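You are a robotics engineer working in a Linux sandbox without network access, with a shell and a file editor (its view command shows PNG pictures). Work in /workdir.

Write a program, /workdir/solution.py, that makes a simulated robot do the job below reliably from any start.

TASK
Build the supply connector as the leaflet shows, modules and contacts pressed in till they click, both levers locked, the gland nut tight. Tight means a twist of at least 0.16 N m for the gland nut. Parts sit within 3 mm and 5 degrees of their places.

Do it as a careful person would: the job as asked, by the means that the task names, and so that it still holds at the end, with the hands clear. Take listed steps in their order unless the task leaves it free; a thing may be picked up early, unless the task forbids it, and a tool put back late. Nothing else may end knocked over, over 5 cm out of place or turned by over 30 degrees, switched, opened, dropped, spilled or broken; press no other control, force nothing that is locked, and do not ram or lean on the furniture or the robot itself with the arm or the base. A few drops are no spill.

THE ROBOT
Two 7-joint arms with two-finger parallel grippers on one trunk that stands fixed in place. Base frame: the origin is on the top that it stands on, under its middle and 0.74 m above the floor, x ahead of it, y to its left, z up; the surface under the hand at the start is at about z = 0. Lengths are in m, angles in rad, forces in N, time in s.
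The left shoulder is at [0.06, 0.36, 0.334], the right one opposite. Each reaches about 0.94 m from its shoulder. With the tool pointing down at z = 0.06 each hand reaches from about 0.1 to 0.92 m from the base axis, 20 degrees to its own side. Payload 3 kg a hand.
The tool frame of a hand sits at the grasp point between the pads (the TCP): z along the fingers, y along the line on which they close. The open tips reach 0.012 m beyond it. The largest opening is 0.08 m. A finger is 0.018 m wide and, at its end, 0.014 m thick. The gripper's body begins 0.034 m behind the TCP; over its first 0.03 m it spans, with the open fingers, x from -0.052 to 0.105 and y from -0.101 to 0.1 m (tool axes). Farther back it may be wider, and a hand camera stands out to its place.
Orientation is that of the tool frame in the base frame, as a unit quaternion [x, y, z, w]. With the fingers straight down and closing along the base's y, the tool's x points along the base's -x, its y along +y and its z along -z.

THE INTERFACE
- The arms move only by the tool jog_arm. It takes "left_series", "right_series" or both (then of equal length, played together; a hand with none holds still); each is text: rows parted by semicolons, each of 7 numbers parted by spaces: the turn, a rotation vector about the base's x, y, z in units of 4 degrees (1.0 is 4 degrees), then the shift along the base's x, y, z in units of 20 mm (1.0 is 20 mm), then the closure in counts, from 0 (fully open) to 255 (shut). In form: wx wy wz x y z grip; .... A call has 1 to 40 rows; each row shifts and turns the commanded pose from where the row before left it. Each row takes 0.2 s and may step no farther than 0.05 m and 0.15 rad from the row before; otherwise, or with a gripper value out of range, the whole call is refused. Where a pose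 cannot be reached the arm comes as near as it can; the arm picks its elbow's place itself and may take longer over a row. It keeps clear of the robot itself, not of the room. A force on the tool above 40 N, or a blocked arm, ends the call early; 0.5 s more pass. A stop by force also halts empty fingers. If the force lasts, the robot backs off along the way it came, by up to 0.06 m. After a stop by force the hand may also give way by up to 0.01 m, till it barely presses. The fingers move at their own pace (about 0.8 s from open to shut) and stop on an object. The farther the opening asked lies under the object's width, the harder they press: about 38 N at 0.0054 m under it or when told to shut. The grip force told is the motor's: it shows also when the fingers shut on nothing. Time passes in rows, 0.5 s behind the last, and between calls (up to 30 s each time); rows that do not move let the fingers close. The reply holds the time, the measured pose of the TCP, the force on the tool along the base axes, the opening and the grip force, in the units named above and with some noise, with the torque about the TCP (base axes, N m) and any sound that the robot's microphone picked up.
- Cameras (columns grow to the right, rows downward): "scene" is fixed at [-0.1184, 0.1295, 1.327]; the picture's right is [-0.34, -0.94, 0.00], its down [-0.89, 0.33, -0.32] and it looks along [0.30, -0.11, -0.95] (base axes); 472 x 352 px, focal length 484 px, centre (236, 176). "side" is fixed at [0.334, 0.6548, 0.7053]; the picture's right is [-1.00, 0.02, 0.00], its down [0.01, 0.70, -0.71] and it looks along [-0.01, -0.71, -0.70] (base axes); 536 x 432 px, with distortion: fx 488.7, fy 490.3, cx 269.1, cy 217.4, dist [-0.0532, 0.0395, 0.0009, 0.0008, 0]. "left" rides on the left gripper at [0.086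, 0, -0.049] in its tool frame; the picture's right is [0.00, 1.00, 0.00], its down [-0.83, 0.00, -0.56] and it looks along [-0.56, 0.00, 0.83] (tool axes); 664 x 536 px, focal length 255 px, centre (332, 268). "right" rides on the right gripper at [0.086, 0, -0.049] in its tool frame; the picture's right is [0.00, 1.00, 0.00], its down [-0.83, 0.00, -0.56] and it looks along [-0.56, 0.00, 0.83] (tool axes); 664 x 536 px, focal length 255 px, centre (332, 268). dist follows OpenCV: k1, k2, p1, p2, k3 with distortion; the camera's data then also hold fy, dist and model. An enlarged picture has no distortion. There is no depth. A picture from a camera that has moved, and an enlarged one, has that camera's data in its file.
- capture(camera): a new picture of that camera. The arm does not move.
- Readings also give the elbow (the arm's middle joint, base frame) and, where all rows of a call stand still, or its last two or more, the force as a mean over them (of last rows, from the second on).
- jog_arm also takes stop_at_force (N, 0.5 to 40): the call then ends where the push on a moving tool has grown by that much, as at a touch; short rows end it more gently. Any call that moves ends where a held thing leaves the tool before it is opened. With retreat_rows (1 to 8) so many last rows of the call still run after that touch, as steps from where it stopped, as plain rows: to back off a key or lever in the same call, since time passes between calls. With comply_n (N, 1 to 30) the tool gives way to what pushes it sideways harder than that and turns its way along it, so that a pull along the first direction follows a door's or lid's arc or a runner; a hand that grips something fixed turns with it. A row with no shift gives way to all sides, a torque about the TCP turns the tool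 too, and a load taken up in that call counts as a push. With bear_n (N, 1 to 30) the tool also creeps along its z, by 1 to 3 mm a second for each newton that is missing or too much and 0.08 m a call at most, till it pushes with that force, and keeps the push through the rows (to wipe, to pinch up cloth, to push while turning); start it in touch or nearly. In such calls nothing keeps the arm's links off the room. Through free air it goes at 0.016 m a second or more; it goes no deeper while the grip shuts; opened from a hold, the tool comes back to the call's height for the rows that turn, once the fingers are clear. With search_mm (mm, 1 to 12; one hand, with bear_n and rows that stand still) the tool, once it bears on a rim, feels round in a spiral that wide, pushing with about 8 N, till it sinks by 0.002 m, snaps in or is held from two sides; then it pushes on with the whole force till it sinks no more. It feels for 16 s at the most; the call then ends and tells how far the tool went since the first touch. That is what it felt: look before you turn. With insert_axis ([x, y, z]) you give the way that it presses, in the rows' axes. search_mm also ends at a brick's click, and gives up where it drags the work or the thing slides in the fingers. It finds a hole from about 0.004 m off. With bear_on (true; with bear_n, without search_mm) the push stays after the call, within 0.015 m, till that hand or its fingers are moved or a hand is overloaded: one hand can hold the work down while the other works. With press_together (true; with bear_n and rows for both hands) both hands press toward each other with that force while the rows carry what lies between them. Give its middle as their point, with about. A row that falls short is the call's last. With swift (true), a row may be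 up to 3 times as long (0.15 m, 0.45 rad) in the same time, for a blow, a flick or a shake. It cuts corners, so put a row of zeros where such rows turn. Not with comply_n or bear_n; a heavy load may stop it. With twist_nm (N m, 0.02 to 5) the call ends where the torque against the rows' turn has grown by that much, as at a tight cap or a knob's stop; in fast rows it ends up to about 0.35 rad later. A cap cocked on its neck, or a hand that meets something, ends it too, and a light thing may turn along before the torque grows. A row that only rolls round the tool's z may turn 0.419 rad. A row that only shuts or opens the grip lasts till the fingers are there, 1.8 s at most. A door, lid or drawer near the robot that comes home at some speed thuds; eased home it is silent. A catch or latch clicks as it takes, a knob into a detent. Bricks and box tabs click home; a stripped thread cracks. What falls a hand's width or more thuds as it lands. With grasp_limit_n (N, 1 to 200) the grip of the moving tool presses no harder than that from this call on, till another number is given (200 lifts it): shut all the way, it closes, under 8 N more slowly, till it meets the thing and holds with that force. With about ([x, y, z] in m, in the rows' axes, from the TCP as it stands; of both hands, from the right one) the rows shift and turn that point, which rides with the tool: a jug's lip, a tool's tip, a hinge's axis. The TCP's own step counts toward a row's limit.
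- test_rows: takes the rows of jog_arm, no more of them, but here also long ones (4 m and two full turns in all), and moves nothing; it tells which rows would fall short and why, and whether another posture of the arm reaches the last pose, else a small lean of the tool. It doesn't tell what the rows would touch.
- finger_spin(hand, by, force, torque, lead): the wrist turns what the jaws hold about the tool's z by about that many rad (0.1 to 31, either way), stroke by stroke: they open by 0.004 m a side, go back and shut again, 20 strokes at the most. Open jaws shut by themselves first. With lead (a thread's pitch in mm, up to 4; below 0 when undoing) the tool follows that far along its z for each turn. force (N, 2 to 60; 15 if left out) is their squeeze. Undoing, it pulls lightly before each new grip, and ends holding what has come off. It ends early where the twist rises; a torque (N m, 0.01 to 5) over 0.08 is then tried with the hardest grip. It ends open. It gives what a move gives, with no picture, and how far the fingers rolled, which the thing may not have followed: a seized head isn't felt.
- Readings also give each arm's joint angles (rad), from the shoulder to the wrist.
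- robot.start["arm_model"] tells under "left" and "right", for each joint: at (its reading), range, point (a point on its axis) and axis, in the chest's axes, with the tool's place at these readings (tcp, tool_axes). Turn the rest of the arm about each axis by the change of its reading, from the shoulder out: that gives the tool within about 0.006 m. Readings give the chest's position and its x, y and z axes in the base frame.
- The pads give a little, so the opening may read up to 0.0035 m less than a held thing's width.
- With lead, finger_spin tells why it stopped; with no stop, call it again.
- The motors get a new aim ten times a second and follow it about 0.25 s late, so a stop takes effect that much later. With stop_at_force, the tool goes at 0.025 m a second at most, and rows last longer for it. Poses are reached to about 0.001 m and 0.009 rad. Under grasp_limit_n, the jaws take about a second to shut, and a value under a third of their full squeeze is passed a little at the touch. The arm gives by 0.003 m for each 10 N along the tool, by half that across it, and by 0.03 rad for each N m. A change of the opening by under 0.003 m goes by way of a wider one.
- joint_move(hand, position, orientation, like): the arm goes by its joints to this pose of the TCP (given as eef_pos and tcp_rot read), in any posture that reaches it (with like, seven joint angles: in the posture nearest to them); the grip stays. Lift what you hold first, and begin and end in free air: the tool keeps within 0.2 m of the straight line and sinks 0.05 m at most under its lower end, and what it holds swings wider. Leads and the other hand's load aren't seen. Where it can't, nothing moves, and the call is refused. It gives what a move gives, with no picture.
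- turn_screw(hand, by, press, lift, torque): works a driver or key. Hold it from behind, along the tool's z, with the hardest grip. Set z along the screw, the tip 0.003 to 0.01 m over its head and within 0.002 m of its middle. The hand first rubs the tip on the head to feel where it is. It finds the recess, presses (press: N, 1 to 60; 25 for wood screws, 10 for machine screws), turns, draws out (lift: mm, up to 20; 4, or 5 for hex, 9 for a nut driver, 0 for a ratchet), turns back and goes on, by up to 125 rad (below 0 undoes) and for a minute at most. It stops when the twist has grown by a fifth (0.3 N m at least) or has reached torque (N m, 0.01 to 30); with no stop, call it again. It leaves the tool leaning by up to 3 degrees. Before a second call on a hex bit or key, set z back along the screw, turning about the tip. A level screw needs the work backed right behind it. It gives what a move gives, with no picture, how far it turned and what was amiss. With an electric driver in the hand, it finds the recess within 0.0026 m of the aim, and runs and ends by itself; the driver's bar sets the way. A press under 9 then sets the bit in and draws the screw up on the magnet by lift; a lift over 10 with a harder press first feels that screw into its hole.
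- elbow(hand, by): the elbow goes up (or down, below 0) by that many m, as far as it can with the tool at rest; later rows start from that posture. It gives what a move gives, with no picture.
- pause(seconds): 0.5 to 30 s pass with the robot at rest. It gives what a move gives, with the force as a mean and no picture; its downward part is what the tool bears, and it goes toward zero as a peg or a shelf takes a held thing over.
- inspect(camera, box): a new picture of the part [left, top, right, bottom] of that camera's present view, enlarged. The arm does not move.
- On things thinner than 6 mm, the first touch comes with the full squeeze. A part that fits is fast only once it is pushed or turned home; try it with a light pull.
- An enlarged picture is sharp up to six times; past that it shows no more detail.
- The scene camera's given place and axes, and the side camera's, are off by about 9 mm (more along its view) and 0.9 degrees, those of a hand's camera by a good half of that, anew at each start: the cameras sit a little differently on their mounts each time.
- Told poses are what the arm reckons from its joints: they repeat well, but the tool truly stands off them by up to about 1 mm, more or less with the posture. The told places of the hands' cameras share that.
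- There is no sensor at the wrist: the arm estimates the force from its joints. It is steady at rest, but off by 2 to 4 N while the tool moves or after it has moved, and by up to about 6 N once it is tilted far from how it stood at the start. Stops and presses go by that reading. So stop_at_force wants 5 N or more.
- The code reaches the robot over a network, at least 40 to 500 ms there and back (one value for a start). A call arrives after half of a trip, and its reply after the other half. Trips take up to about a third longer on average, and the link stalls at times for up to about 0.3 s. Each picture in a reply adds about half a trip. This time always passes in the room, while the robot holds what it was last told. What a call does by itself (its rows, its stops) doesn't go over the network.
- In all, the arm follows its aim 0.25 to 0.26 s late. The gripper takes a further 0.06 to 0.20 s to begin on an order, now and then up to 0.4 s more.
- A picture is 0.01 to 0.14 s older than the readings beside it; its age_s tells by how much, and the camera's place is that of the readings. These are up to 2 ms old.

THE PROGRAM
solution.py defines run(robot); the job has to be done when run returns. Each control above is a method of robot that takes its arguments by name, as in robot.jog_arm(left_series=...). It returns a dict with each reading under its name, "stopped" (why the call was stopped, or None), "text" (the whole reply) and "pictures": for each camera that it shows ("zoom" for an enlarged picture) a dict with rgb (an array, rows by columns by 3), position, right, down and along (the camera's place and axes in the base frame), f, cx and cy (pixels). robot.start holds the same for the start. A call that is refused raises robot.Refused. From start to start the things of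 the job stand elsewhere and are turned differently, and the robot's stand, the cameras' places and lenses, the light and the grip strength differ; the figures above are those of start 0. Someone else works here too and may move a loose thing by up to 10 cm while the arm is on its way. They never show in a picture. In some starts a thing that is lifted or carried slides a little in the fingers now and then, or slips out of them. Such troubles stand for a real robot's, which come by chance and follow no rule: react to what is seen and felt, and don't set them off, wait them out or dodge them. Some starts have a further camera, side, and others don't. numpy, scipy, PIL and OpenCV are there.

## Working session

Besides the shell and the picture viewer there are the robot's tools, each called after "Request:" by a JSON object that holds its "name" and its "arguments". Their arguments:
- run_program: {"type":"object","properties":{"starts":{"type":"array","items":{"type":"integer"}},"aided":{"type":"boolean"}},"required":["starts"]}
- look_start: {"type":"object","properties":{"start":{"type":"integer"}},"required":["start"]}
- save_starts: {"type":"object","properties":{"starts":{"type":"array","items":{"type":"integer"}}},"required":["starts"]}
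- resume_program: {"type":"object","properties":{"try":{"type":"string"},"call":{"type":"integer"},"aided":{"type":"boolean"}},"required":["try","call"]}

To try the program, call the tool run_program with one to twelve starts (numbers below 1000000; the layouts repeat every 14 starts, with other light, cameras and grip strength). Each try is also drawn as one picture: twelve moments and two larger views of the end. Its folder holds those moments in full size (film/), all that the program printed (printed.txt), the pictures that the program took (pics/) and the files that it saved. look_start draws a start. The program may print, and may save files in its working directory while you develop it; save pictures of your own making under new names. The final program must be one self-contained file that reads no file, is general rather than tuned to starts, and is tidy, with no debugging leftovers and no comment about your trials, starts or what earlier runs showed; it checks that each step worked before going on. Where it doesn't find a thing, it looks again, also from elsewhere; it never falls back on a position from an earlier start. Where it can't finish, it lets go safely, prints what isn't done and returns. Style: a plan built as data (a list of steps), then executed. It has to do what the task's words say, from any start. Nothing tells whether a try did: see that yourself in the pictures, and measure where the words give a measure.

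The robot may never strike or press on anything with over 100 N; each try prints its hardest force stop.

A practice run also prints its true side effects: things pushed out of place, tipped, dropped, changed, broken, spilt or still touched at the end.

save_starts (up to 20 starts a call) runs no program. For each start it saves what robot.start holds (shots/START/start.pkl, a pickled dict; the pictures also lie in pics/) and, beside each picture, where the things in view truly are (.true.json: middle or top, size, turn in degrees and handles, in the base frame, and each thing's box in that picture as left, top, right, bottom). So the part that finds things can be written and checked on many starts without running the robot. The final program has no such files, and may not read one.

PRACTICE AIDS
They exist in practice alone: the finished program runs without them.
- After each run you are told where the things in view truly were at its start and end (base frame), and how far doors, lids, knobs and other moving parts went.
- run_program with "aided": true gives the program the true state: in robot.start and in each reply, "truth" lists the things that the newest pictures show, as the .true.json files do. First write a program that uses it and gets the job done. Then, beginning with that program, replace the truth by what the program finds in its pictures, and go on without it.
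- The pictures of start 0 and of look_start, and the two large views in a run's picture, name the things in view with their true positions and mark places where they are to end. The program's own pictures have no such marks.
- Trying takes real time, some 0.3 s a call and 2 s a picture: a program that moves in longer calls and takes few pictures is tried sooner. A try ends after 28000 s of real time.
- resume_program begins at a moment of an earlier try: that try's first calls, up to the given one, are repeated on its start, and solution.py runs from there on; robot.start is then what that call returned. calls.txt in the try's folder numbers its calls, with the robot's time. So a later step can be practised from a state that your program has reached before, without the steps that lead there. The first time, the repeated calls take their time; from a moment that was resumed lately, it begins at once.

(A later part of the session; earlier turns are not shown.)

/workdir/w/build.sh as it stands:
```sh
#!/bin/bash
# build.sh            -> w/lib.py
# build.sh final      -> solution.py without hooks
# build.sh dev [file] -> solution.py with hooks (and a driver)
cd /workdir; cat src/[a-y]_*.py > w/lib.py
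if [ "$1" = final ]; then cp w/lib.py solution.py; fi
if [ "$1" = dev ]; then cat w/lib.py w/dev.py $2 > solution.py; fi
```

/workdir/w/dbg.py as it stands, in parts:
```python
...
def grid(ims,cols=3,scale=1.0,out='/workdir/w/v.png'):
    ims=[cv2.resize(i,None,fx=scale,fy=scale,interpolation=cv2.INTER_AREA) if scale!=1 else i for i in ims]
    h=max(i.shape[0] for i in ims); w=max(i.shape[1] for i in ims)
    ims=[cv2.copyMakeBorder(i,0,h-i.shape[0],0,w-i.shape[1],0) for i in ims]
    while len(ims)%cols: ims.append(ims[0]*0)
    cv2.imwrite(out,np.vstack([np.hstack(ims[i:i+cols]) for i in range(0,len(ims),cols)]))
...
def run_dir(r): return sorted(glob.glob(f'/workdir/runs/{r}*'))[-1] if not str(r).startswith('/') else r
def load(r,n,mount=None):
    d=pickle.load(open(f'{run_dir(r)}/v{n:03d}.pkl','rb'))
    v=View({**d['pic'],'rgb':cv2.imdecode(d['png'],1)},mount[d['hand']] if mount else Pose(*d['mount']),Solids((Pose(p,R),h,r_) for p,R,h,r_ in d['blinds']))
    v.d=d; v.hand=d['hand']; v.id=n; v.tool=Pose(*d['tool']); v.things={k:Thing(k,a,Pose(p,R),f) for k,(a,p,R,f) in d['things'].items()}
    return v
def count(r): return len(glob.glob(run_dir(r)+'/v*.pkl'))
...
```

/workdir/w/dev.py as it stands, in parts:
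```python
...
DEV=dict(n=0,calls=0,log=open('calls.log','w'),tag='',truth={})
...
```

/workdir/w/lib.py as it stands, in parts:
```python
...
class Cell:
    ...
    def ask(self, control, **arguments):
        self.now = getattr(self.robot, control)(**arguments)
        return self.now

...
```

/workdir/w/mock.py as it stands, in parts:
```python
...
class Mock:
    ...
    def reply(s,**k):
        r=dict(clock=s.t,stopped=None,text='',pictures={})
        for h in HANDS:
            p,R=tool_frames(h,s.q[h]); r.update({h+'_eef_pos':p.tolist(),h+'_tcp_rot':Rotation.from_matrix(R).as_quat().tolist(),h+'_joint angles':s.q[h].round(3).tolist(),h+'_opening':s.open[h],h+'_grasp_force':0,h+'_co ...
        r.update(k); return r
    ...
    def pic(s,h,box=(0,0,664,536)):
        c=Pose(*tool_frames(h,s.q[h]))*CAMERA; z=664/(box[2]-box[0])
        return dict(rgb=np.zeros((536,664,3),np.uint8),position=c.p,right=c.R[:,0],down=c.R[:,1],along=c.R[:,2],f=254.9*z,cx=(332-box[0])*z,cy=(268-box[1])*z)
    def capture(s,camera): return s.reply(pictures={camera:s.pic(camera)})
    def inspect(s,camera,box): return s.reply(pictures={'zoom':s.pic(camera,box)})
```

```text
  File "solution.py", line 981, in run
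    if y<.2: cell.look(h)
             ~~~~~~~~~^^^
  File "solution.py", line 954, in look
    v=_look(self,hand,box); DEV['n']+=1; v.id=DEV['n']
  File "solution.py", line 889, in look
    picture = self.ask("capture", camera=hand)["pictures"][hand]
              ~~~~~~~~^^^^^^^^^^^^^^^^^^^^^^^^
  File "solution.py", line 948, in ask
    print(DEV['calls'],'t=%.1f'%r['clock'],control,h,o,'p',np.round(self.tool(h).p*1e3,1),'F',r[h+'_contact_force'],'open %.1f'%(r[h+'_opening']*1e3),'g',r[h+'_grasp_force'],('q %s'%r[h+'_joint angles'] if control=='joint_move' else ''),'' if control in('inspect','capture') else short(r),file=DEV['log'],flush=True)
                                ~^^^^^^^^^
KeyError: 'clock'

start 35: the program crashed; ended at 7 s after 5 calls; force stops 0; side effects: none; picture: runs/013_start35/film.png
truly, at the start (base frame, m): module frame middle [0.426, 0.161, 0.009], turned -90.0 degrees; red gasket middle [0.327, -0.34, 0.013], turned -110.0 degrees; connector hood middle [0.178, -0.601, 0.04], turned 168.0 degrees; blue gland plug middle [0.433, -0.2, 0.012], turned -34.0 degrees; beige signal module middle [0.093, 0.097, 0.018], turned 146.0 degrees; blue air module middle [0.371, 0.186, 0.018], turned -14.0 degrees; black power module middle [0.486, 0.333, 0.018], turned -141.0 degrees; green data module middle [0.358, 0.361, 0.018], turned 74.0 degrees; orange motor module middle [0.132, 0.043, 0.018], turned -86.0 degrees; white coax module middle [0.132, -0.004, 0.018], turned -54.0 degrees; power contact middle [0.377, 0.048, 0.017], turned 150.0 degrees; power contact middle [0.312, -0.197, 0.015], turned -84.0 degrees; gland nut middle [0.01, -0.219, 0.013], turned -63.0 degrees; connector leaflet middle [0.6, 0.015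, 0.133], turned -99.0 degrees; contact rack middle [0.37, -0.165, 0.009], turned -90.0 degrees; module tray middle [0.265, 0.215, 0.006], turned -90.0 degrees
truly, at the end (base frame, m): module frame middle [0.426, 0.161, 0.009], turned -90.0 degrees; red gasket middle [0.327, -0.34, 0.013], turned -110.0 degrees; connector hood middle [0.178, -0.601, 0.04], turned 168.0 degrees; blue gland plug middle [0.433, -0.2, 0.012], turned -34.0 degrees; beige signal module middle [0.093, 0.097, 0.018], turned 146.0 degrees; blue air module middle [0.371, 0.186, 0.018], turned -14.0 degrees; black power module middle [0.486, 0.333, 0.018], turned -141.0 degrees; green data module middle [0.358, 0.361, 0.018], turned 74.0 degrees; orange motor module middle [0.132, 0.043, 0.018], turned -86.0 degrees; white coax module middle [0.132, -0.004, 0.018], turned -54.0 degrees; power contact middle [0.377, 0.048, 0.017], turned 150.0 degrees; power contact middle [0.312, -0.197, 0.015], turned -84.0 degrees; gland nut middle [0.01, -0.219, 0.013], turned -63.0 degrees; connector leaflet middle [0.6, 0.015, 0.133], turned -99.0 degrees; left locking lever middle [0.255, 0.023, 0.027], turned to 48.0 degrees (shut 0.0, open 48.0); contact rack middle [0.37, -0.165, 0.009], turned -90.0 degrees
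truly, parts that move: left locking lever turns from 0 (shut) to 48 (open) degrees: 48 at the start, 48 to 48 on the way, 48 at the end
left 0.4 0.14 1.0s [0.311 0.047 0.262 1.995 0.173 1.393 0.517]
Traceback (most recent call last):
  File "solution.py", line 981, in run
    if y<.2: cell.look(h)
             ~~~~~~~~~^^^
  File "solution.py", line 954, in look
    v=_look(self,hand,box); DEV['n']+=1; v.id=DEV['n']
  File "solution.py", line 889, in look
    picture = self.ask("capture", camera=hand)["pictures"][hand]
              ~~~~~~~~^^^^^^^^^^^^^^^^^^^^^^^^
  File "solution.py", line 948, in ask
    print(DEV['calls'],'t=%.1f'%r['clock'],control,h,o,'p',np.round(self.tool(h).p*1e3,1),'F',r[h+'_contact_force'],'open %.1f'%(r[h+'_opening']*1e3),'g',r[h+'_grasp_force'],('q %s'%r[h+'_joint angles'] if control=='joint_move' else ''),'' if control in('inspect','capture') else short(r),file=DEV['log'],flush=True)
                                ~^^^^^^^^^
KeyError: 'clock'

start 36: the program crashed; ended at 6 s after 5 calls; force stops 0; side effects: none; picture: runs/013_start36/film.png
truly, at the start (base frame, m): module frame middle [0.381, 0.08, 0.009], turned -89.0 degrees; red gasket middle [0.269, -0.274, 0.013], turned -85.0 degrees; connector hood middle [0.268, -0.537, 0.04], turned 175.0 degrees; blue gland plug middle [0.363, -0.306, 0.012], turned 22.0 degrees; beige signal module middle [0.241, 0.173, 0.022], turned 41.0 degrees; blue air module middle [0.171, 0.034, 0.018], turned 119.0 degrees; black power module middle [0.369, 0.26, 0.018], turned -86.0 degrees; green data module middle [0.196, 0.239, 0.022], turned 107.0 degrees; orange motor module middle [0.12, 0.061, 0.018], turned 83.0 degrees; white coax module middle [0.466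, 0.335, 0.018], turned -60.0 degrees; power contact middle [0.03, -0.162, 0.017], turned 75.0 degrees; power contact middle [0.367, -0.211, 0.017], turned 159.0 degrees; gland nut middle [0.344, -0.386, 0.013], turned -81.0 degrees; connector leaflet middle [0.611, -0.131, 0.133], turned -107.0 degrees
truly, at the end (base frame, m): module frame middle [0.381, 0.08, 0.009], turned -89.0 degrees; red gasket middle [0.269, -0.274, 0.013], turned -85.0 degrees; connector hood middle [0.268, -0.537, 0.04], turned 175.0 degrees; blue gland plug middle [0.363, -0.306, 0.012], turned 22.0 degrees; beige signal module middle [0.241, 0.173, 0.022], turned 41.0 degrees; blue air module middle [0.171, 0.034, 0.018], turned 119.0 degrees; black power module middle [0.369, 0.26, 0.018], turned -86.0 degrees; green data module middle [0.196, 0.239, 0.022], turned 107.0 degrees; orange motor module middle [0.12, 0.061, 0.018], turned 83.0 degrees; white coax module middle [0.466, 0.335, 0.018], turned -60.0 degrees; power contact middle [0.03, -0.162, 0.017], turned 75.0 degrees; power contact middle [0.367, -0.211, 0.017], turned 159.0 degrees; gland nut middle [0.344, -0.386, 0.013], turned -81.0 degrees; left locking lever middle [0.255, 0.073, 0.027], turned to 48.0 degrees (shut 0.0, open 48.0); connector leaflet middle [0.611, -0.131, 0.133], turned -107.0 degrees; contact rack middle [0.37, -0.115, 0.009], turned -90.0 degrees
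truly, parts that move: left locking lever turns from 0 (shut) to 48 (open) degrees: 48 at the start, 48 to 48 on the way, 48 at the end
left 0.4 0.14 0.8s [ 0.323 -0.031  0.169  2.086  0.161  1.389  0.436]
Traceback (most recent call last):
  File "solution.py", line 981, in run
    if y<.2: cell.look(h)
             ~~~~~~~~~^^^
  File "solution.py", line 954, in look
    v=_look(self,hand,box); DEV['n']+=1; v.id=DEV['n']
  File "solution.py", line 889, in look
    picture = self.ask("capture", camera=hand)["pictures"][hand]
              ~~~~~~~~^^^^^^^^^^^^^^^^^^^^^^^^
  File "solution.py", line 948, in ask
    print(DEV['calls'],'t=%.1f'%r['clock'],control,h,o,'p',np.round(self.tool(h).p*1e3,1),'F',r[h+'_contact_force'],'open %.1f'%(r[h+'_opening']*1e3),'g',r[h+'_grasp_force'],('q %s'%r[h+'_joint angles'] if control=='joint_move' else ''),'' if control in('inspect','capture') else short(r),file=DEV['log'],flush=True)
                                ~^^^^^^^^^
KeyError: 'clock'

start 37: the program crashed; ended at 6 s after 5 calls; force stops 0; side effects: none; picture: runs/013_start37/film.png
truly, at the start (base frame, m): module frame middle [0.396, 0.035, 0.009], turned 80.0 degrees; red gasket middle [0.25, -0.308, 0.013], turned -94.0 degrees; connector hood middle [0.356, -0.267, 0.04], turned 93.0 degrees; blue gland plug middle [0.449, -0.421, 0.012], turned 75.0 degrees; beige signal module middle [0.279, 0.123, 0.018], turned -151.0 degrees; blue air module middle [0.13, -0.029, 0.018], turned -6.0 degrees; black power module middle [0.042, 0.188, 0.018], turned -102.0 degrees; green data module middle [0.397, 0.216, 0.018], turned -20.0 degrees; orange motor module middle [0.086, -0.047, 0.018], turned 125.0 degrees; white coax module middle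 [0.375, 0.275, 0.018], turned -175.0 degrees; power contact middle [0.148, -0.18, 0.017], turned -6.0 degrees; power contact middle [0.165, -0.319, 0.005], turned -89.0 degrees; gland nut middle [0.451, -0.316, 0.013], turned -169.0 degrees; connector leaflet middle [0.56, 0.039, 0.133], turned -95.0 degrees; gasket rest middle [0.25, -0.308, 0.005], turned -94.0 degrees; contact rack middle [0.37, -0.115, 0.009], turned -90.0 degrees
truly, at the end (base frame, m): module frame middle [0.396, 0.035, 0.009], turned 80.0 degrees; red gasket middle [0.25, -0.308, 0.013], turned -94.0 degrees; connector hood middle [0.356, -0.267, 0.04], turned 93.0 degrees; blue gland plug middle [0.449, -0.421, 0.012], turned 75.0 degrees; beige signal module middle [0.279, 0.123, 0.018], turned -151.0 degrees; blue air module middle [0.13, -0.029, 0.018], turned -6.0 degrees; black power module middle [0.042, 0.188, 0.018], turned -102.0 degrees; green data module middle [0.397, 0.216, 0.018], turned -20.0 degrees; orange motor module middle [0.086, -0.047, 0.018], turned 125.0 degrees; white coax module middle [0.375, 0.275, 0.018], turned -175.0 degrees; power contact middle [0.148, -0.18, 0.017], turned -6.0 degrees; power contact middle [0.165, -0.319, 0.005], turned -89.0 degrees; gland nut middle [0.451, -0.316, 0.013], turned -169.0 degrees; connector leaflet middle [0.56, 0.039, 0.133], turned -95.0 degrees; left locking lever middle [0.255, 0.073, 0.027], turned to 48.0 degrees (shut 0.0, open 48.0); contact rack middle [0.37, -0.115, 0.009], turned -90.0 degrees
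truly, parts that move: left locking lever turns from 0 (shut) to 48 (open) degrees: 48 at the start, 48 to 48 on the way, 48 at the end
left 0.4 0.14 0.9s [ 0.417  0.152  0.276  1.902 -0.094  1.686 -0.07 ]
Traceback (most recent call last):
  File "solution.py", line 981, in run
    if y<.2: cell.look(h)
             ~~~~~~~~~^^^
  File "solution.py", line 954, in look
    v=_look(self,hand,box); DEV['n']+=1; v.id=DEV['n']
  File "solution.py", line 889, in look
    picture = self.ask("capture", camera=hand)["pictures"][hand]
              ~~~~~~~~^^^^^^^^^^^^^^^^^^^^^^^^
  File "solution.py", line 948, in ask
    print(DEV['calls'],'t=%.1f'%r['clock'],control,h,o,'p',np.round(self.tool(h).p*1e3,1),'F',r[h+'_contact_force'],'open %.1f'%(r[h+'_opening']*1e3),'g',r[h+'_grasp_force'],('q %s'%r[h+'_joint angles'] if control=='joint_move' else ''),'' if control in('inspect','capture') else short(r),file=DEV['log'],flush=True)
                                ~^^^^^^^^^
KeyError: 'clock'

start 38: the program crashed; ended at 8 s after 6 calls; force stops 0; side effects: none; picture: runs/013_start38/film.png
truly, at the start (base frame, m): module frame middle [0.36, 0.066, 0.009], turned -91.0 degrees; red gasket middle [0.221, -0.24, 0.013], turned -103.0 degrees; connector hood middle [0.481, -0.399, 0.04], turned -140.0 degrees; blue gland plug middle [0.394, -0.281, 0.012], turned 179.0 degrees; beige signal module middle [0.286, 0.458, 0.022], turned 123.0 degrees; blue air module middle [0.041, 0.199, 0.009], turned -175.0 degrees; black power module middle [0.103, 0.146, 0.018], turned -145.0 degrees; green data module middle [0.249, 0.289, 0.022], turned 100.0 degrees; orange motor module middle [0.404, 0.2, 0.018], turned -87.0 degrees; white coax module middle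 [0.433, 0.283, 0.018], turned 109.0 degrees; power contact middle [0.426, 0.097, 0.017], turned -109.0 degrees; power contact middle [0.333, -0.244, 0.017], turned -103.0 degrees; gland nut middle [0.076, -0.235, 0.013], turned 81.0 degrees; connector leaflet middle [0.601, 0.001, 0.133], turned -92.0 degrees; module tray middle [0.284, 0.362, 0.006], turned -92.0 degrees; contact rack middle [0.37, -0.065, 0.009], turned -90.0 degrees
truly, at the end (base frame, m): module frame middle [0.36, 0.066, 0.009], turned -91.0 degrees; red gasket middle [0.221, -0.24, 0.013], turned -103.0 degrees; connector hood middle [0.481, -0.399, 0.04], turned -140.0 degrees; blue gland plug middle [0.394, -0.281, 0.012], turned 179.0 degrees; beige signal module middle [0.286, 0.458, 0.022], turned 123.0 degrees; blue air module middle [0.041, 0.199, 0.009], turned -175.0 degrees; black power module middle [0.103, 0.146, 0.018], turned -145.0 degrees; green data module middle [0.249, 0.289, 0.022], turned 100.0 degrees; orange motor module middle [0.404, 0.2, 0.018], turned -87.0 degrees; white coax module middle [0.433, 0.283, 0.018], turned 109.0 degrees; power contact middle [0.426, 0.097, 0.017], turned -109.0 degrees; power contact middle [0.333, -0.244, 0.017], turned -103.0 degrees; gland nut middle [0.076, -0.235, 0.013], turned 81.0 degrees; connector leaflet middle [0.601, 0.001, 0.133], turned -92.0 degrees; left locking lever middle [0.255, 0.123, 0.027], turned to 48.0 degrees (shut 0.0, open 48.0); contact rack middle [0.37, -0.065, 0.009], turned -90.0 degrees
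truly, parts that move: left locking lever turns from 0 (shut) to 48 (open) degrees: 48 at the start, 48 to 48 on the way, 48 at the end
left 0.4 0.14 1.0s [ 0.031 -0.103  0.363  2.159  0.162  1.393  0.337]
Traceback (most recent call last):
  File "solution.py", line 981, in run
    if y<.2: cell.look(h)
             ~~~~~~~~~^^^
  File "solution.py", line 954, in look
    v=_look(self,hand,box); DEV['n']+=1; v.id=DEV['n']
  File "solution.py", line 889, in look
    picture = self.ask("capture", camera=hand)["pictures"][hand]
              ~~~~~~~~^^^^^^^^^^^^^^^^^^^^^^^^
  File "solution.py", line 948, in ask
    print(DEV['calls'],'t=%.1f'%r['clock'],control,h,o,'p',np.round(self.tool(h).p*1e3,1),'F',r[h+'_contact_force'],'open %.1f'%(r[h+'_opening']*1e3),'g',r[h+'_grasp_force'],('q %s'%r[h+'_joint angles'] if control=='joint_move' else ''),'' if control in('inspect','capture') else short(r),file=DEV['log'],flush=True)
                                ~^^^^^^^^^
KeyError: 'clock'

start 39: the program crashed; ended at 7 s after 6 calls; force stops 0; side effects: none; picture: runs/013_start39/film.png
truly, at the start (base frame, m): module frame middle [0.136, -0.045, 0.009], turned 103.0 degrees; red gasket middle [0.221, -0.352, 0.013], turned -86.0 degrees; connector hood middle [0.409, -0.365, 0.04], turned -170.0 degrees; blue gland plug middle [0.303, -0.498, 0.012], turned -19.0 degrees; beige signal module middle [0.384, 0.171, 0.018], turned -48.0 degrees; blue air module middle [0.087, 0.149, 0.018], turned -37.0 degrees; black power module middle [0.147, 0.195, 0.018], turned 0.0 degrees; green data module middle [0.421, 0.297, 0.018], turned 6.0 degrees; orange motor module middle [0.438, -0.052, 0.018], turned 127.0 degrees; white coax module middle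 [0.211, 0.162, 0.022], turned -144.0 degrees; power contact middle [0.338, 0.051, 0.017], turned 164.0 degrees; power contact middle [0.42, -0.159, 0.017], turned -18.0 degrees; gland nut middle [0.431, -0.552, 0.013], turned -94.0 degrees; connector leaflet middle [0.589, -0.061, 0.133], turned -91.0 degrees; contact rack middle [0.37, -0.165, 0.009], turned -90.0 degrees; gasket rest middle [0.221, -0.352, 0.005], turned -86.0 degrees
truly, at the end (base frame, m): module frame middle [0.136, -0.045, 0.009], turned 103.0 degrees; red gasket middle [0.221, -0.352, 0.013], turned -86.0 degrees; connector hood middle [0.409, -0.365, 0.04], turned -170.0 degrees; blue gland plug middle [0.303, -0.498, 0.012], turned -19.0 degrees; beige signal module middle [0.384, 0.171, 0.018], turned -48.0 degrees; blue air module middle [0.087, 0.149, 0.018], turned -37.0 degrees; black power module middle [0.147, 0.195, 0.018], turned 0.0 degrees; green data module middle [0.421, 0.297, 0.018], turned 6.0 degrees; orange motor module middle [0.438, -0.052, 0.018], turned 127.0 degrees; white coax module middle [0.211, 0.162, 0.022], turned -144.0 degrees; power contact middle [0.338, 0.051, 0.017], turned 164.0 degrees; power contact middle [0.42, -0.159, 0.017], turned -18.0 degrees; gland nut middle [0.431, -0.552, 0.013], turned -94.0 degrees; connector leaflet middle [0.589, -0.061, 0.133], turned -91.0 degrees; left locking lever middle [0.255, 0.023, 0.027], turned to 48.0 degrees (shut 0.0, open 48.0); contact rack middle [0.37, -0.165, 0.009], turned -90.0 degrees
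truly, parts that move: left locking lever turns from 0 (shut) to 48 (open) degrees: 48 at the start, 48 to 48 on the way, 48 at the end
left 0.4 0.14 1.0s [ 0.871  0.12  -0.14   1.89  -0.005  1.464 -0.054]
Traceback (most recent call last):
  File "solution.py", line 981, in run
    if y<.2: cell.look(h)
             ~~~~~~~~~^^^
  File "solution.py", line 954, in look
    v=_look(self,hand,box); DEV['n']+=1; v.id=DEV['n']
  File "solution.py", line 889, in look
    picture = self.ask("capture", camera=hand)["pictures"][hand]
              ~~~~~~~~^^^^^^^^^^^^^^^^^^^^^^^^
  File "solution.py", line 948, in ask
    print(DEV['calls'],'t=%.1f'%r['clock'],control,h,o,'p',np.round(self.tool(h).p*1e3,1),'F',r[h+'_contact_force'],'open %.1f'%(r[h+'_opening']*1e3),'g',r[h+'_grasp_force'],('q %s'%r[h+'_joint angles'] if control=='joint_move' else ''),'' if control in('inspect','capture') else short(r),file=DEV['log'],flush=True)
                                ~^^^^^^^^^
KeyError: 'clock'
```

Request:
{"name": "run_program", "arguments": {"starts": [40,41], "aided": true}}

```text
start 40: the program crashed; ended at 7 s after 5 calls; force stops 0; side effects: none; picture: runs/014_start40/film.png
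truly, at the start (base frame, m): module frame middle [0.399, -0.016, 0.009], turned 137.0 degrees; red gasket middle [0.197, -0.343, 0.013], turned -93.0 degrees; connector hood middle [0.374, -0.474, 0.04], turned 140.0 degrees; blue gland plug middle [0.253, -0.586, 0.012], turned 18.0 degrees; beige signal module middle [0.456, 0.159, 0.018], turned -37.0 degrees; blue air module middle [0.284, 0.396, 0.018], turned -19.0 degrees; black power module middle [0.296, 0.175, 0.022], turned 128.0 degrees; green data module middle [0.427, 0.088, 0.018], turned -110.0 degrees; orange motor module middle [0.241, 0.208, 0.022], turned 52.0 degrees; white coax module middle [0.057, 0.163, 0.018], turned 90.0 degrees; power contact middle [0.163, -0.008, 0.017], turned 91.0 degrees; power contact middle [0.32, -0.22, 0.017], turned 148.0 degrees; gland nut middle [0.329, -0.346, 0.013], turned 21.0 degrees; connector leaflet middle [0.607, -0.102, 0.133], turned -95.0 degrees; contact rack middle [0.37, -0.165, 0.009], turned -90.0 degrees; gasket rest middle [0.197, -0.343, 0.005], turned -93.0 degrees
truly, at the end (base frame, m): module frame middle [0.399, -0.016, 0.009], turned 137.0 degrees; red gasket middle [0.197, -0.343, 0.013], turned -93.0 degrees; connector hood middle [0.374, -0.474, 0.04], turned 140.0 degrees; blue gland plug middle [0.253, -0.586, 0.012], turned 18.0 degrees; beige signal module middle [0.456, 0.159, 0.018], turned -37.0 degrees; blue air module middle [0.284, 0.396, 0.018], turned -19.0 degrees; black power module middle [0.296, 0.175, 0.022], turned 128.0 degrees; green data module middle [0.427, 0.088, 0.018], turned -110.0 degrees; orange motor module middle [0.241, 0.208, 0.022], turned 52.0 degrees; white coax module middle [0.057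, 0.163, 0.018], turned 90.0 degrees; power contact middle [0.163, -0.008, 0.017], turned 91.0 degrees; power contact middle [0.32, -0.22, 0.017], turned 148.0 degrees; gland nut middle [0.329, -0.346, 0.013], turned 21.0 degrees; connector leaflet middle [0.607, -0.102, 0.133], turned -95.0 degrees; left locking lever middle [0.255, 0.023, 0.027], turned to 48.0 degrees (shut 0.0, open 48.0); contact rack middle [0.37, -0.165, 0.009], turned -90.0 degrees
truly, parts that move: left locking lever turns from 0 (shut) to 48 (open) degrees: 48 at the start, 48 to 48 on the way, 48 at the end
left 0.4 0.14 1.0s [ 0.792  0.246 -0.056  1.765 -0.017  1.724 -0.054]
Traceback (most recent call last):
  File "solution.py", line 981, in run
    if y<.2: cell.look(h)
             ~~~~~~~~~^^^
  File "solution.py", line 954, in look
    v=_look(self,hand,box); DEV['n']+=1; v.id=DEV['n']
  File "solution.py", line 889, in look
    picture = self.ask("capture", camera=hand)["pictures"][hand]
              ~~~~~~~~^^^^^^^^^^^^^^^^^^^^^^^^
  File "solution.py", line 948, in ask
    print(DEV['calls'],'t=%.1f'%r['clock'],control,h,o,'p',np.round(self.tool(h).p*1e3,1),'F',r[h+'_contact_force'],'open %.1f'%(r[h+'_opening']*1e3),'g',r[h+'_grasp_force'],('q %s'%r[h+'_joint angles'] if control=='joint_move' else ''),'' if control in('inspect','capture') else short(r),file=DEV['log'],flush=True)
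                                ~^^^^^^^^^
KeyError: 'clock'

start 41: the program crashed; ended at 8 s after 6 calls; force stops 0; side effects: none; picture: runs/014_start41/film.png
truly, at the start (base frame, m): module frame middle [0.068, 0.154, 0.009], turned 47.0 degrees; red gasket middle [0.192, -0.285, 0.013], turned -67.0 degrees; connector hood middle [0.197, -0.497, 0.04], turned 163.0 degrees; blue gland plug middle [0.342, -0.303, 0.012], turned 66.0 degrees; beige signal module middle [0.113, 0.027, 0.018], turned -178.0 degrees; blue air module middle [0.387, 0.022, 0.018], turned 70.0 degrees; black power module middle [0.24, 0.456, 0.018], turned -177.0 degrees; green data module middle [0.346, 0.387, 0.018], turned -131.0 degrees; orange motor module middle [0.373, 0.112, 0.018], turned 173.0 degrees; white coax module middle [0.457, 0.096, 0.018], turned -56.0 degrees; power contact middle [0.374, -0.15, 0.023], turned -57.0 degrees; power contact middle [0.285, 0.107, 0.016], turned 138.0 degrees; gland nut middle [0.055, -0.122, 0.013], turned 11.0 degrees; connector leaflet middle [0.614, -0.106, 0.133], turned -92.0 degrees; module tray middle [0.265, 0.265, 0.006], turned -90.0 degrees; left locking lever middle [0.255, 0.073, 0.027], turned to 48.0 degrees (shut 0.0, open 48.0)
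truly, at the end (base frame, m): module frame middle [0.068, 0.154, 0.009], turned 47.0 degrees; red gasket middle [0.192, -0.285, 0.013], turned -67.0 degrees; connector hood middle [0.197, -0.497, 0.04], turned 163.0 degrees; blue gland plug middle [0.342, -0.303, 0.012], turned 66.0 degrees; beige signal module middle [0.113, 0.027, 0.018], turned -178.0 degrees; blue air module middle [0.387, 0.022, 0.018], turned 70.0 degrees; black power module middle [0.24, 0.456, 0.018], turned -177.0 degrees; green data module middle [0.346, 0.387, 0.018], turned -131.0 degrees; orange motor module middle [0.373, 0.112, 0.018], turned 173.0 degrees; white coax module middle [0.457, 0.096, 0.018], turned -56.0 degrees; power contact middle [0.374, -0.15, 0.023], turned -57.0 degrees; power contact middle [0.285, 0.107, 0.016], turned 138.0 degrees; gland nut middle [0.055, -0.122, 0.013], turned 11.0 degrees; left locking lever middle [0.255, 0.073, 0.027], turned to 48.0 degrees (shut 0.0, open 48.0); module tray middle [0.265, 0.265, 0.006], turned -90.0 degrees; connector leaflet middle [0.614, -0.106, 0.133], turned -92.0 degrees
truly, parts that move: left locking lever turns from 0 (shut) to 48 (open) degrees: 48 at the start, 48 to 48 on the way, 48 at the end
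left 0.4 0.14 1.2s [ 0.361 -0.246  0.007  2.353  0.332  1.196  1.007]
Traceback (most recent call last):
  File "solution.py", line 981, in run
    if y<.2: cell.look(h)
             ~~~~~~~~~^^^
  File "solution.py", line 954, in look
    v=_look(self,hand,box); DEV['n']+=1; v.id=DEV['n']
  File "solution.py", line 889, in look
    picture = self.ask("capture", camera=hand)["pictures"][hand]
              ~~~~~~~~^^^^^^^^^^^^^^^^^^^^^^^^
  File "solution.py", line 948, in ask
    print(DEV['calls'],'t=%.1f'%r['clock'],control,h,o,'p',np.round(self.tool(h).p*1e3,1),'F',r[h+'_contact_force'],'open %.1f'%(r[h+'_opening']*1e3),'g',r[h+'_grasp_force'],('q %s'%r[h+'_joint angles'] if control=='joint_move' else ''),'' if control in('inspect','capture') else short(r),file=DEV['log'],flush=True)
                                ~^^^^^^^^^
KeyError: 'clock'
```

```bash
cd /workdir; grep -l TROUBLE runs/01[34]*/printed.txt; grep -h EXC runs/01[34]*/calls.log; ls runs
```

```text
002_start0
004_start13
005_start0
006_start0
007_start0
008_start0
009_start0
010_start0
011_start0
012_start0
012_start9
013_start28
013_start29
013_start30
013_start31
013_start32
013_start33
013_start34
013_start35
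013_start36
013_start37
013_start38
013_start39
014_start40
014_start41
```

```bash
cd /workdir; rm -rf runs/012* runs/013* runs/014*; python - <<'E'
s=open('src/f_cell.py').read()
s=s.replace('''        self.now = getattr(self.robot, control)(**arguments)
''','''        self.now = {**self.now, "stopped": None, **getattr(self.robot, control)(**arguments)}
''')
open('src/f_cell.py','w').write(s)
s=open('w/mock.py').read()
s=s.replace("return s.reply(pictures={camera:s.pic(camera)})","return dict(text='',pictures={camera:s.pic(camera)})").replace("return s.reply(pictures={'zoom':s.pic(camera,box)})","return dict(text='',pictures={'zoom':s.pic(camera,box)})")
open('w/mock.py','w').write(s)
E
cat > w/tail.py <<'E'


_run=run
def run(robot):
    real=sys.stdout; sys.stdout=DEV['log']
    DEV['real']=real
    try: _run(robot); print('END',file=DEV['log'])
    except Exception as e:
        traceback.print_exc(file=DEV['log']); print('CRASH',repr(e)[:200],file=real)
    finally:
        DEV['log'].flush(); sys.stdout=real
E
sed -i 's|cat w/lib.py w/dev.py $2 > solution.py|cat w/lib.py w/dev.py $2 w/tail.py > solution.py|' w/build.sh
w/build.sh dev w/e2.py
```

```text
(no output)
```

Request:
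{"name": "run_program", "arguments": {"starts": [37], "aided": true}}

```text
start 37: the program ran to its end; ended at 31 s after 52 calls; force stops 0; side effects: none; picture: runs/015_start37/film.png
truly, at the start (base frame, m): module frame middle [0.396, 0.035, 0.009], turned 80.0 degrees; red gasket middle [0.25, -0.308, 0.013], turned -94.0 degrees; connector hood middle [0.356, -0.267, 0.04], turned 93.0 degrees; blue gland plug middle [0.449, -0.421, 0.012], turned 75.0 degrees; beige signal module middle [0.279, 0.123, 0.018], turned -151.0 degrees; blue air module middle [0.13, -0.029, 0.018], turned -6.0 degrees; black power module middle [0.042, 0.188, 0.018], turned -102.0 degrees; green data module middle [0.397, 0.216, 0.018], turned -20.0 degrees; orange motor module middle [0.086, -0.047, 0.018], turned 125.0 degrees; white coax module middle [0.375, 0.275, 0.018], turned -175.0 degrees; power contact middle [0.148, -0.18, 0.017], turned -6.0 degrees; power contact middle [0.165, -0.319, 0.005], turned -89.0 degrees; gland nut middle [0.451, -0.316, 0.013], turned -169.0 degrees; connector leaflet middle [0.56, 0.039, 0.133], turned -95.0 degrees; gasket rest middle [0.25, -0.308, 0.005], turned -94.0 degrees; contact rack middle [0.37, -0.115, 0.009], turned -90.0 degrees
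truly, at the end (base frame, m): module frame middle [0.396, 0.035, 0.009], turned 80.0 degrees; red gasket middle [0.25, -0.308, 0.013], turned -94.0 degrees; connector hood middle [0.356, -0.267, 0.04], turned 93.0 degrees; blue gland plug middle [0.449, -0.421, 0.012], turned 75.0 degrees; beige signal module middle [0.279, 0.123, 0.018], turned -151.0 degrees; blue air module middle [0.13, -0.029, 0.018], turned -6.0 degrees; black power module middle [0.042, 0.188, 0.018], turned -102.0 degrees; green data module middle [0.397, 0.216, 0.018], turned -20.0 degrees; orange motor module middle [0.086, -0.047, 0.018], turned 125.0 degrees; white coax module middle [0.375, 0.275, 0.018], turned -175.0 degrees; power contact middle [0.148, -0.18, 0.017], turned -6.0 degrees; power contact middle [0.165, -0.319, 0.005], turned -89.0 degrees; gland nut middle [0.451, -0.316, 0.013], turned -169.0 degrees; gasket rest middle [0.25, -0.308, 0.005], turned -94.0 degrees; right locking lever middle [0.255, -0.133, 0.027], turned to 48.0 degrees (shut 0.0, open 48.0); contact rack middle [0.37, -0.115, 0.009], turned -90.0 degrees
truly, parts that move: left locking lever turns from 0 (shut) to 48 (open) degrees: 48 at the start, 48 to 48 on the way, 48 at the end; right locking lever turns from 0 (shut) to 48 (open) degrees: 48 at the start, 48 to 48 on the way, 48 at the end
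```

```bash
cd /workdir; d=$(ls -d runs/* | tail -1); grep -v -e inspect -e view -e capture $d/calls.log | cut -c1-200 | tail -12; cd w; python - <<'E'
from dbg import *
r=run_dir('015'); n=count(r); print(n)
grid([load(r,i).rgb[...,::-1] for i in range(1,n+1)],9,0.32)
E
```

```text
28 t=18.0 joint_move left {} p [535.1 359.8 846.8] F [-1.2, 0.8, -1.9] open 80.0 g 0.1 q [0.017, -0.447, -0.009, 1.595, -0.016, 1.007, 0.012] 
29 t=19.4 joint_move right {} p [ 578.8 -244.4  563.1] F [0.0, -0.4, 1.4] open 80.0 g 0.1 q [0.082, -0.279, 0.105, 1.885, 0.08, 1.197, 0.155] 
30 t=21.4 joint_move right {} p [ 464.8 -170.7  325.5] F [-0.1, -0.3, 0.6] open 80.0 g 0.1 q [0.164, -0.106, 0.213, 2.166, 0.145, 1.4, 0.326] 
right 0.4 0.14 1.5s [ 0.164 -0.106  0.213  2.166  0.145  1.4    0.326]
36 t=24.5 joint_move right {} p [ 150.3 -139.3  310.9] F [0.9, -0.2, 0.9] open 80.0 g 0.2 q [0.419, -0.674, 0.571, 2.628, 0.344, 1.733, -0.063] 
right 0.12 0.14 1.1s [ 0.419 -0.674  0.571  2.628  0.344  1.733 -0.063]
42 t=26.5 joint_move right {} p [ 239.1 -298.5  327. ] F [0.3, -0.7, 1.8] open 80.0 g 0.1 q [0.164, -0.768, 0.176, 2.723, 0.038, 1.756, -0.106] 
43 t=27.9 joint_move right {} p [ 202.7 -450.2  310.4] F [0.1, 0.7, 1.1] open 80.0 g 0.1 q [-0.103, -0.874, -0.201, 2.824, -0.264, 1.777, -0.162] 
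right 0.16 0.42 1.2s [-0.103 -0.874 -0.201  2.824 -0.264  1.777 -0.162]
48 t=30.7 joint_move right {} p [ 400.9 -385.3  325. ] F [-1.4, 0.6, 1.1] open 80.0 g 0.0 q [0.093, -0.637, -0.009, 2.702, -0.375, 1.131, -1.319] 
right 0.4 0.42 1.2s [ 0.093 -0.637 -0.009  2.702 -0.375  1.131 -1.319]
END
36
```

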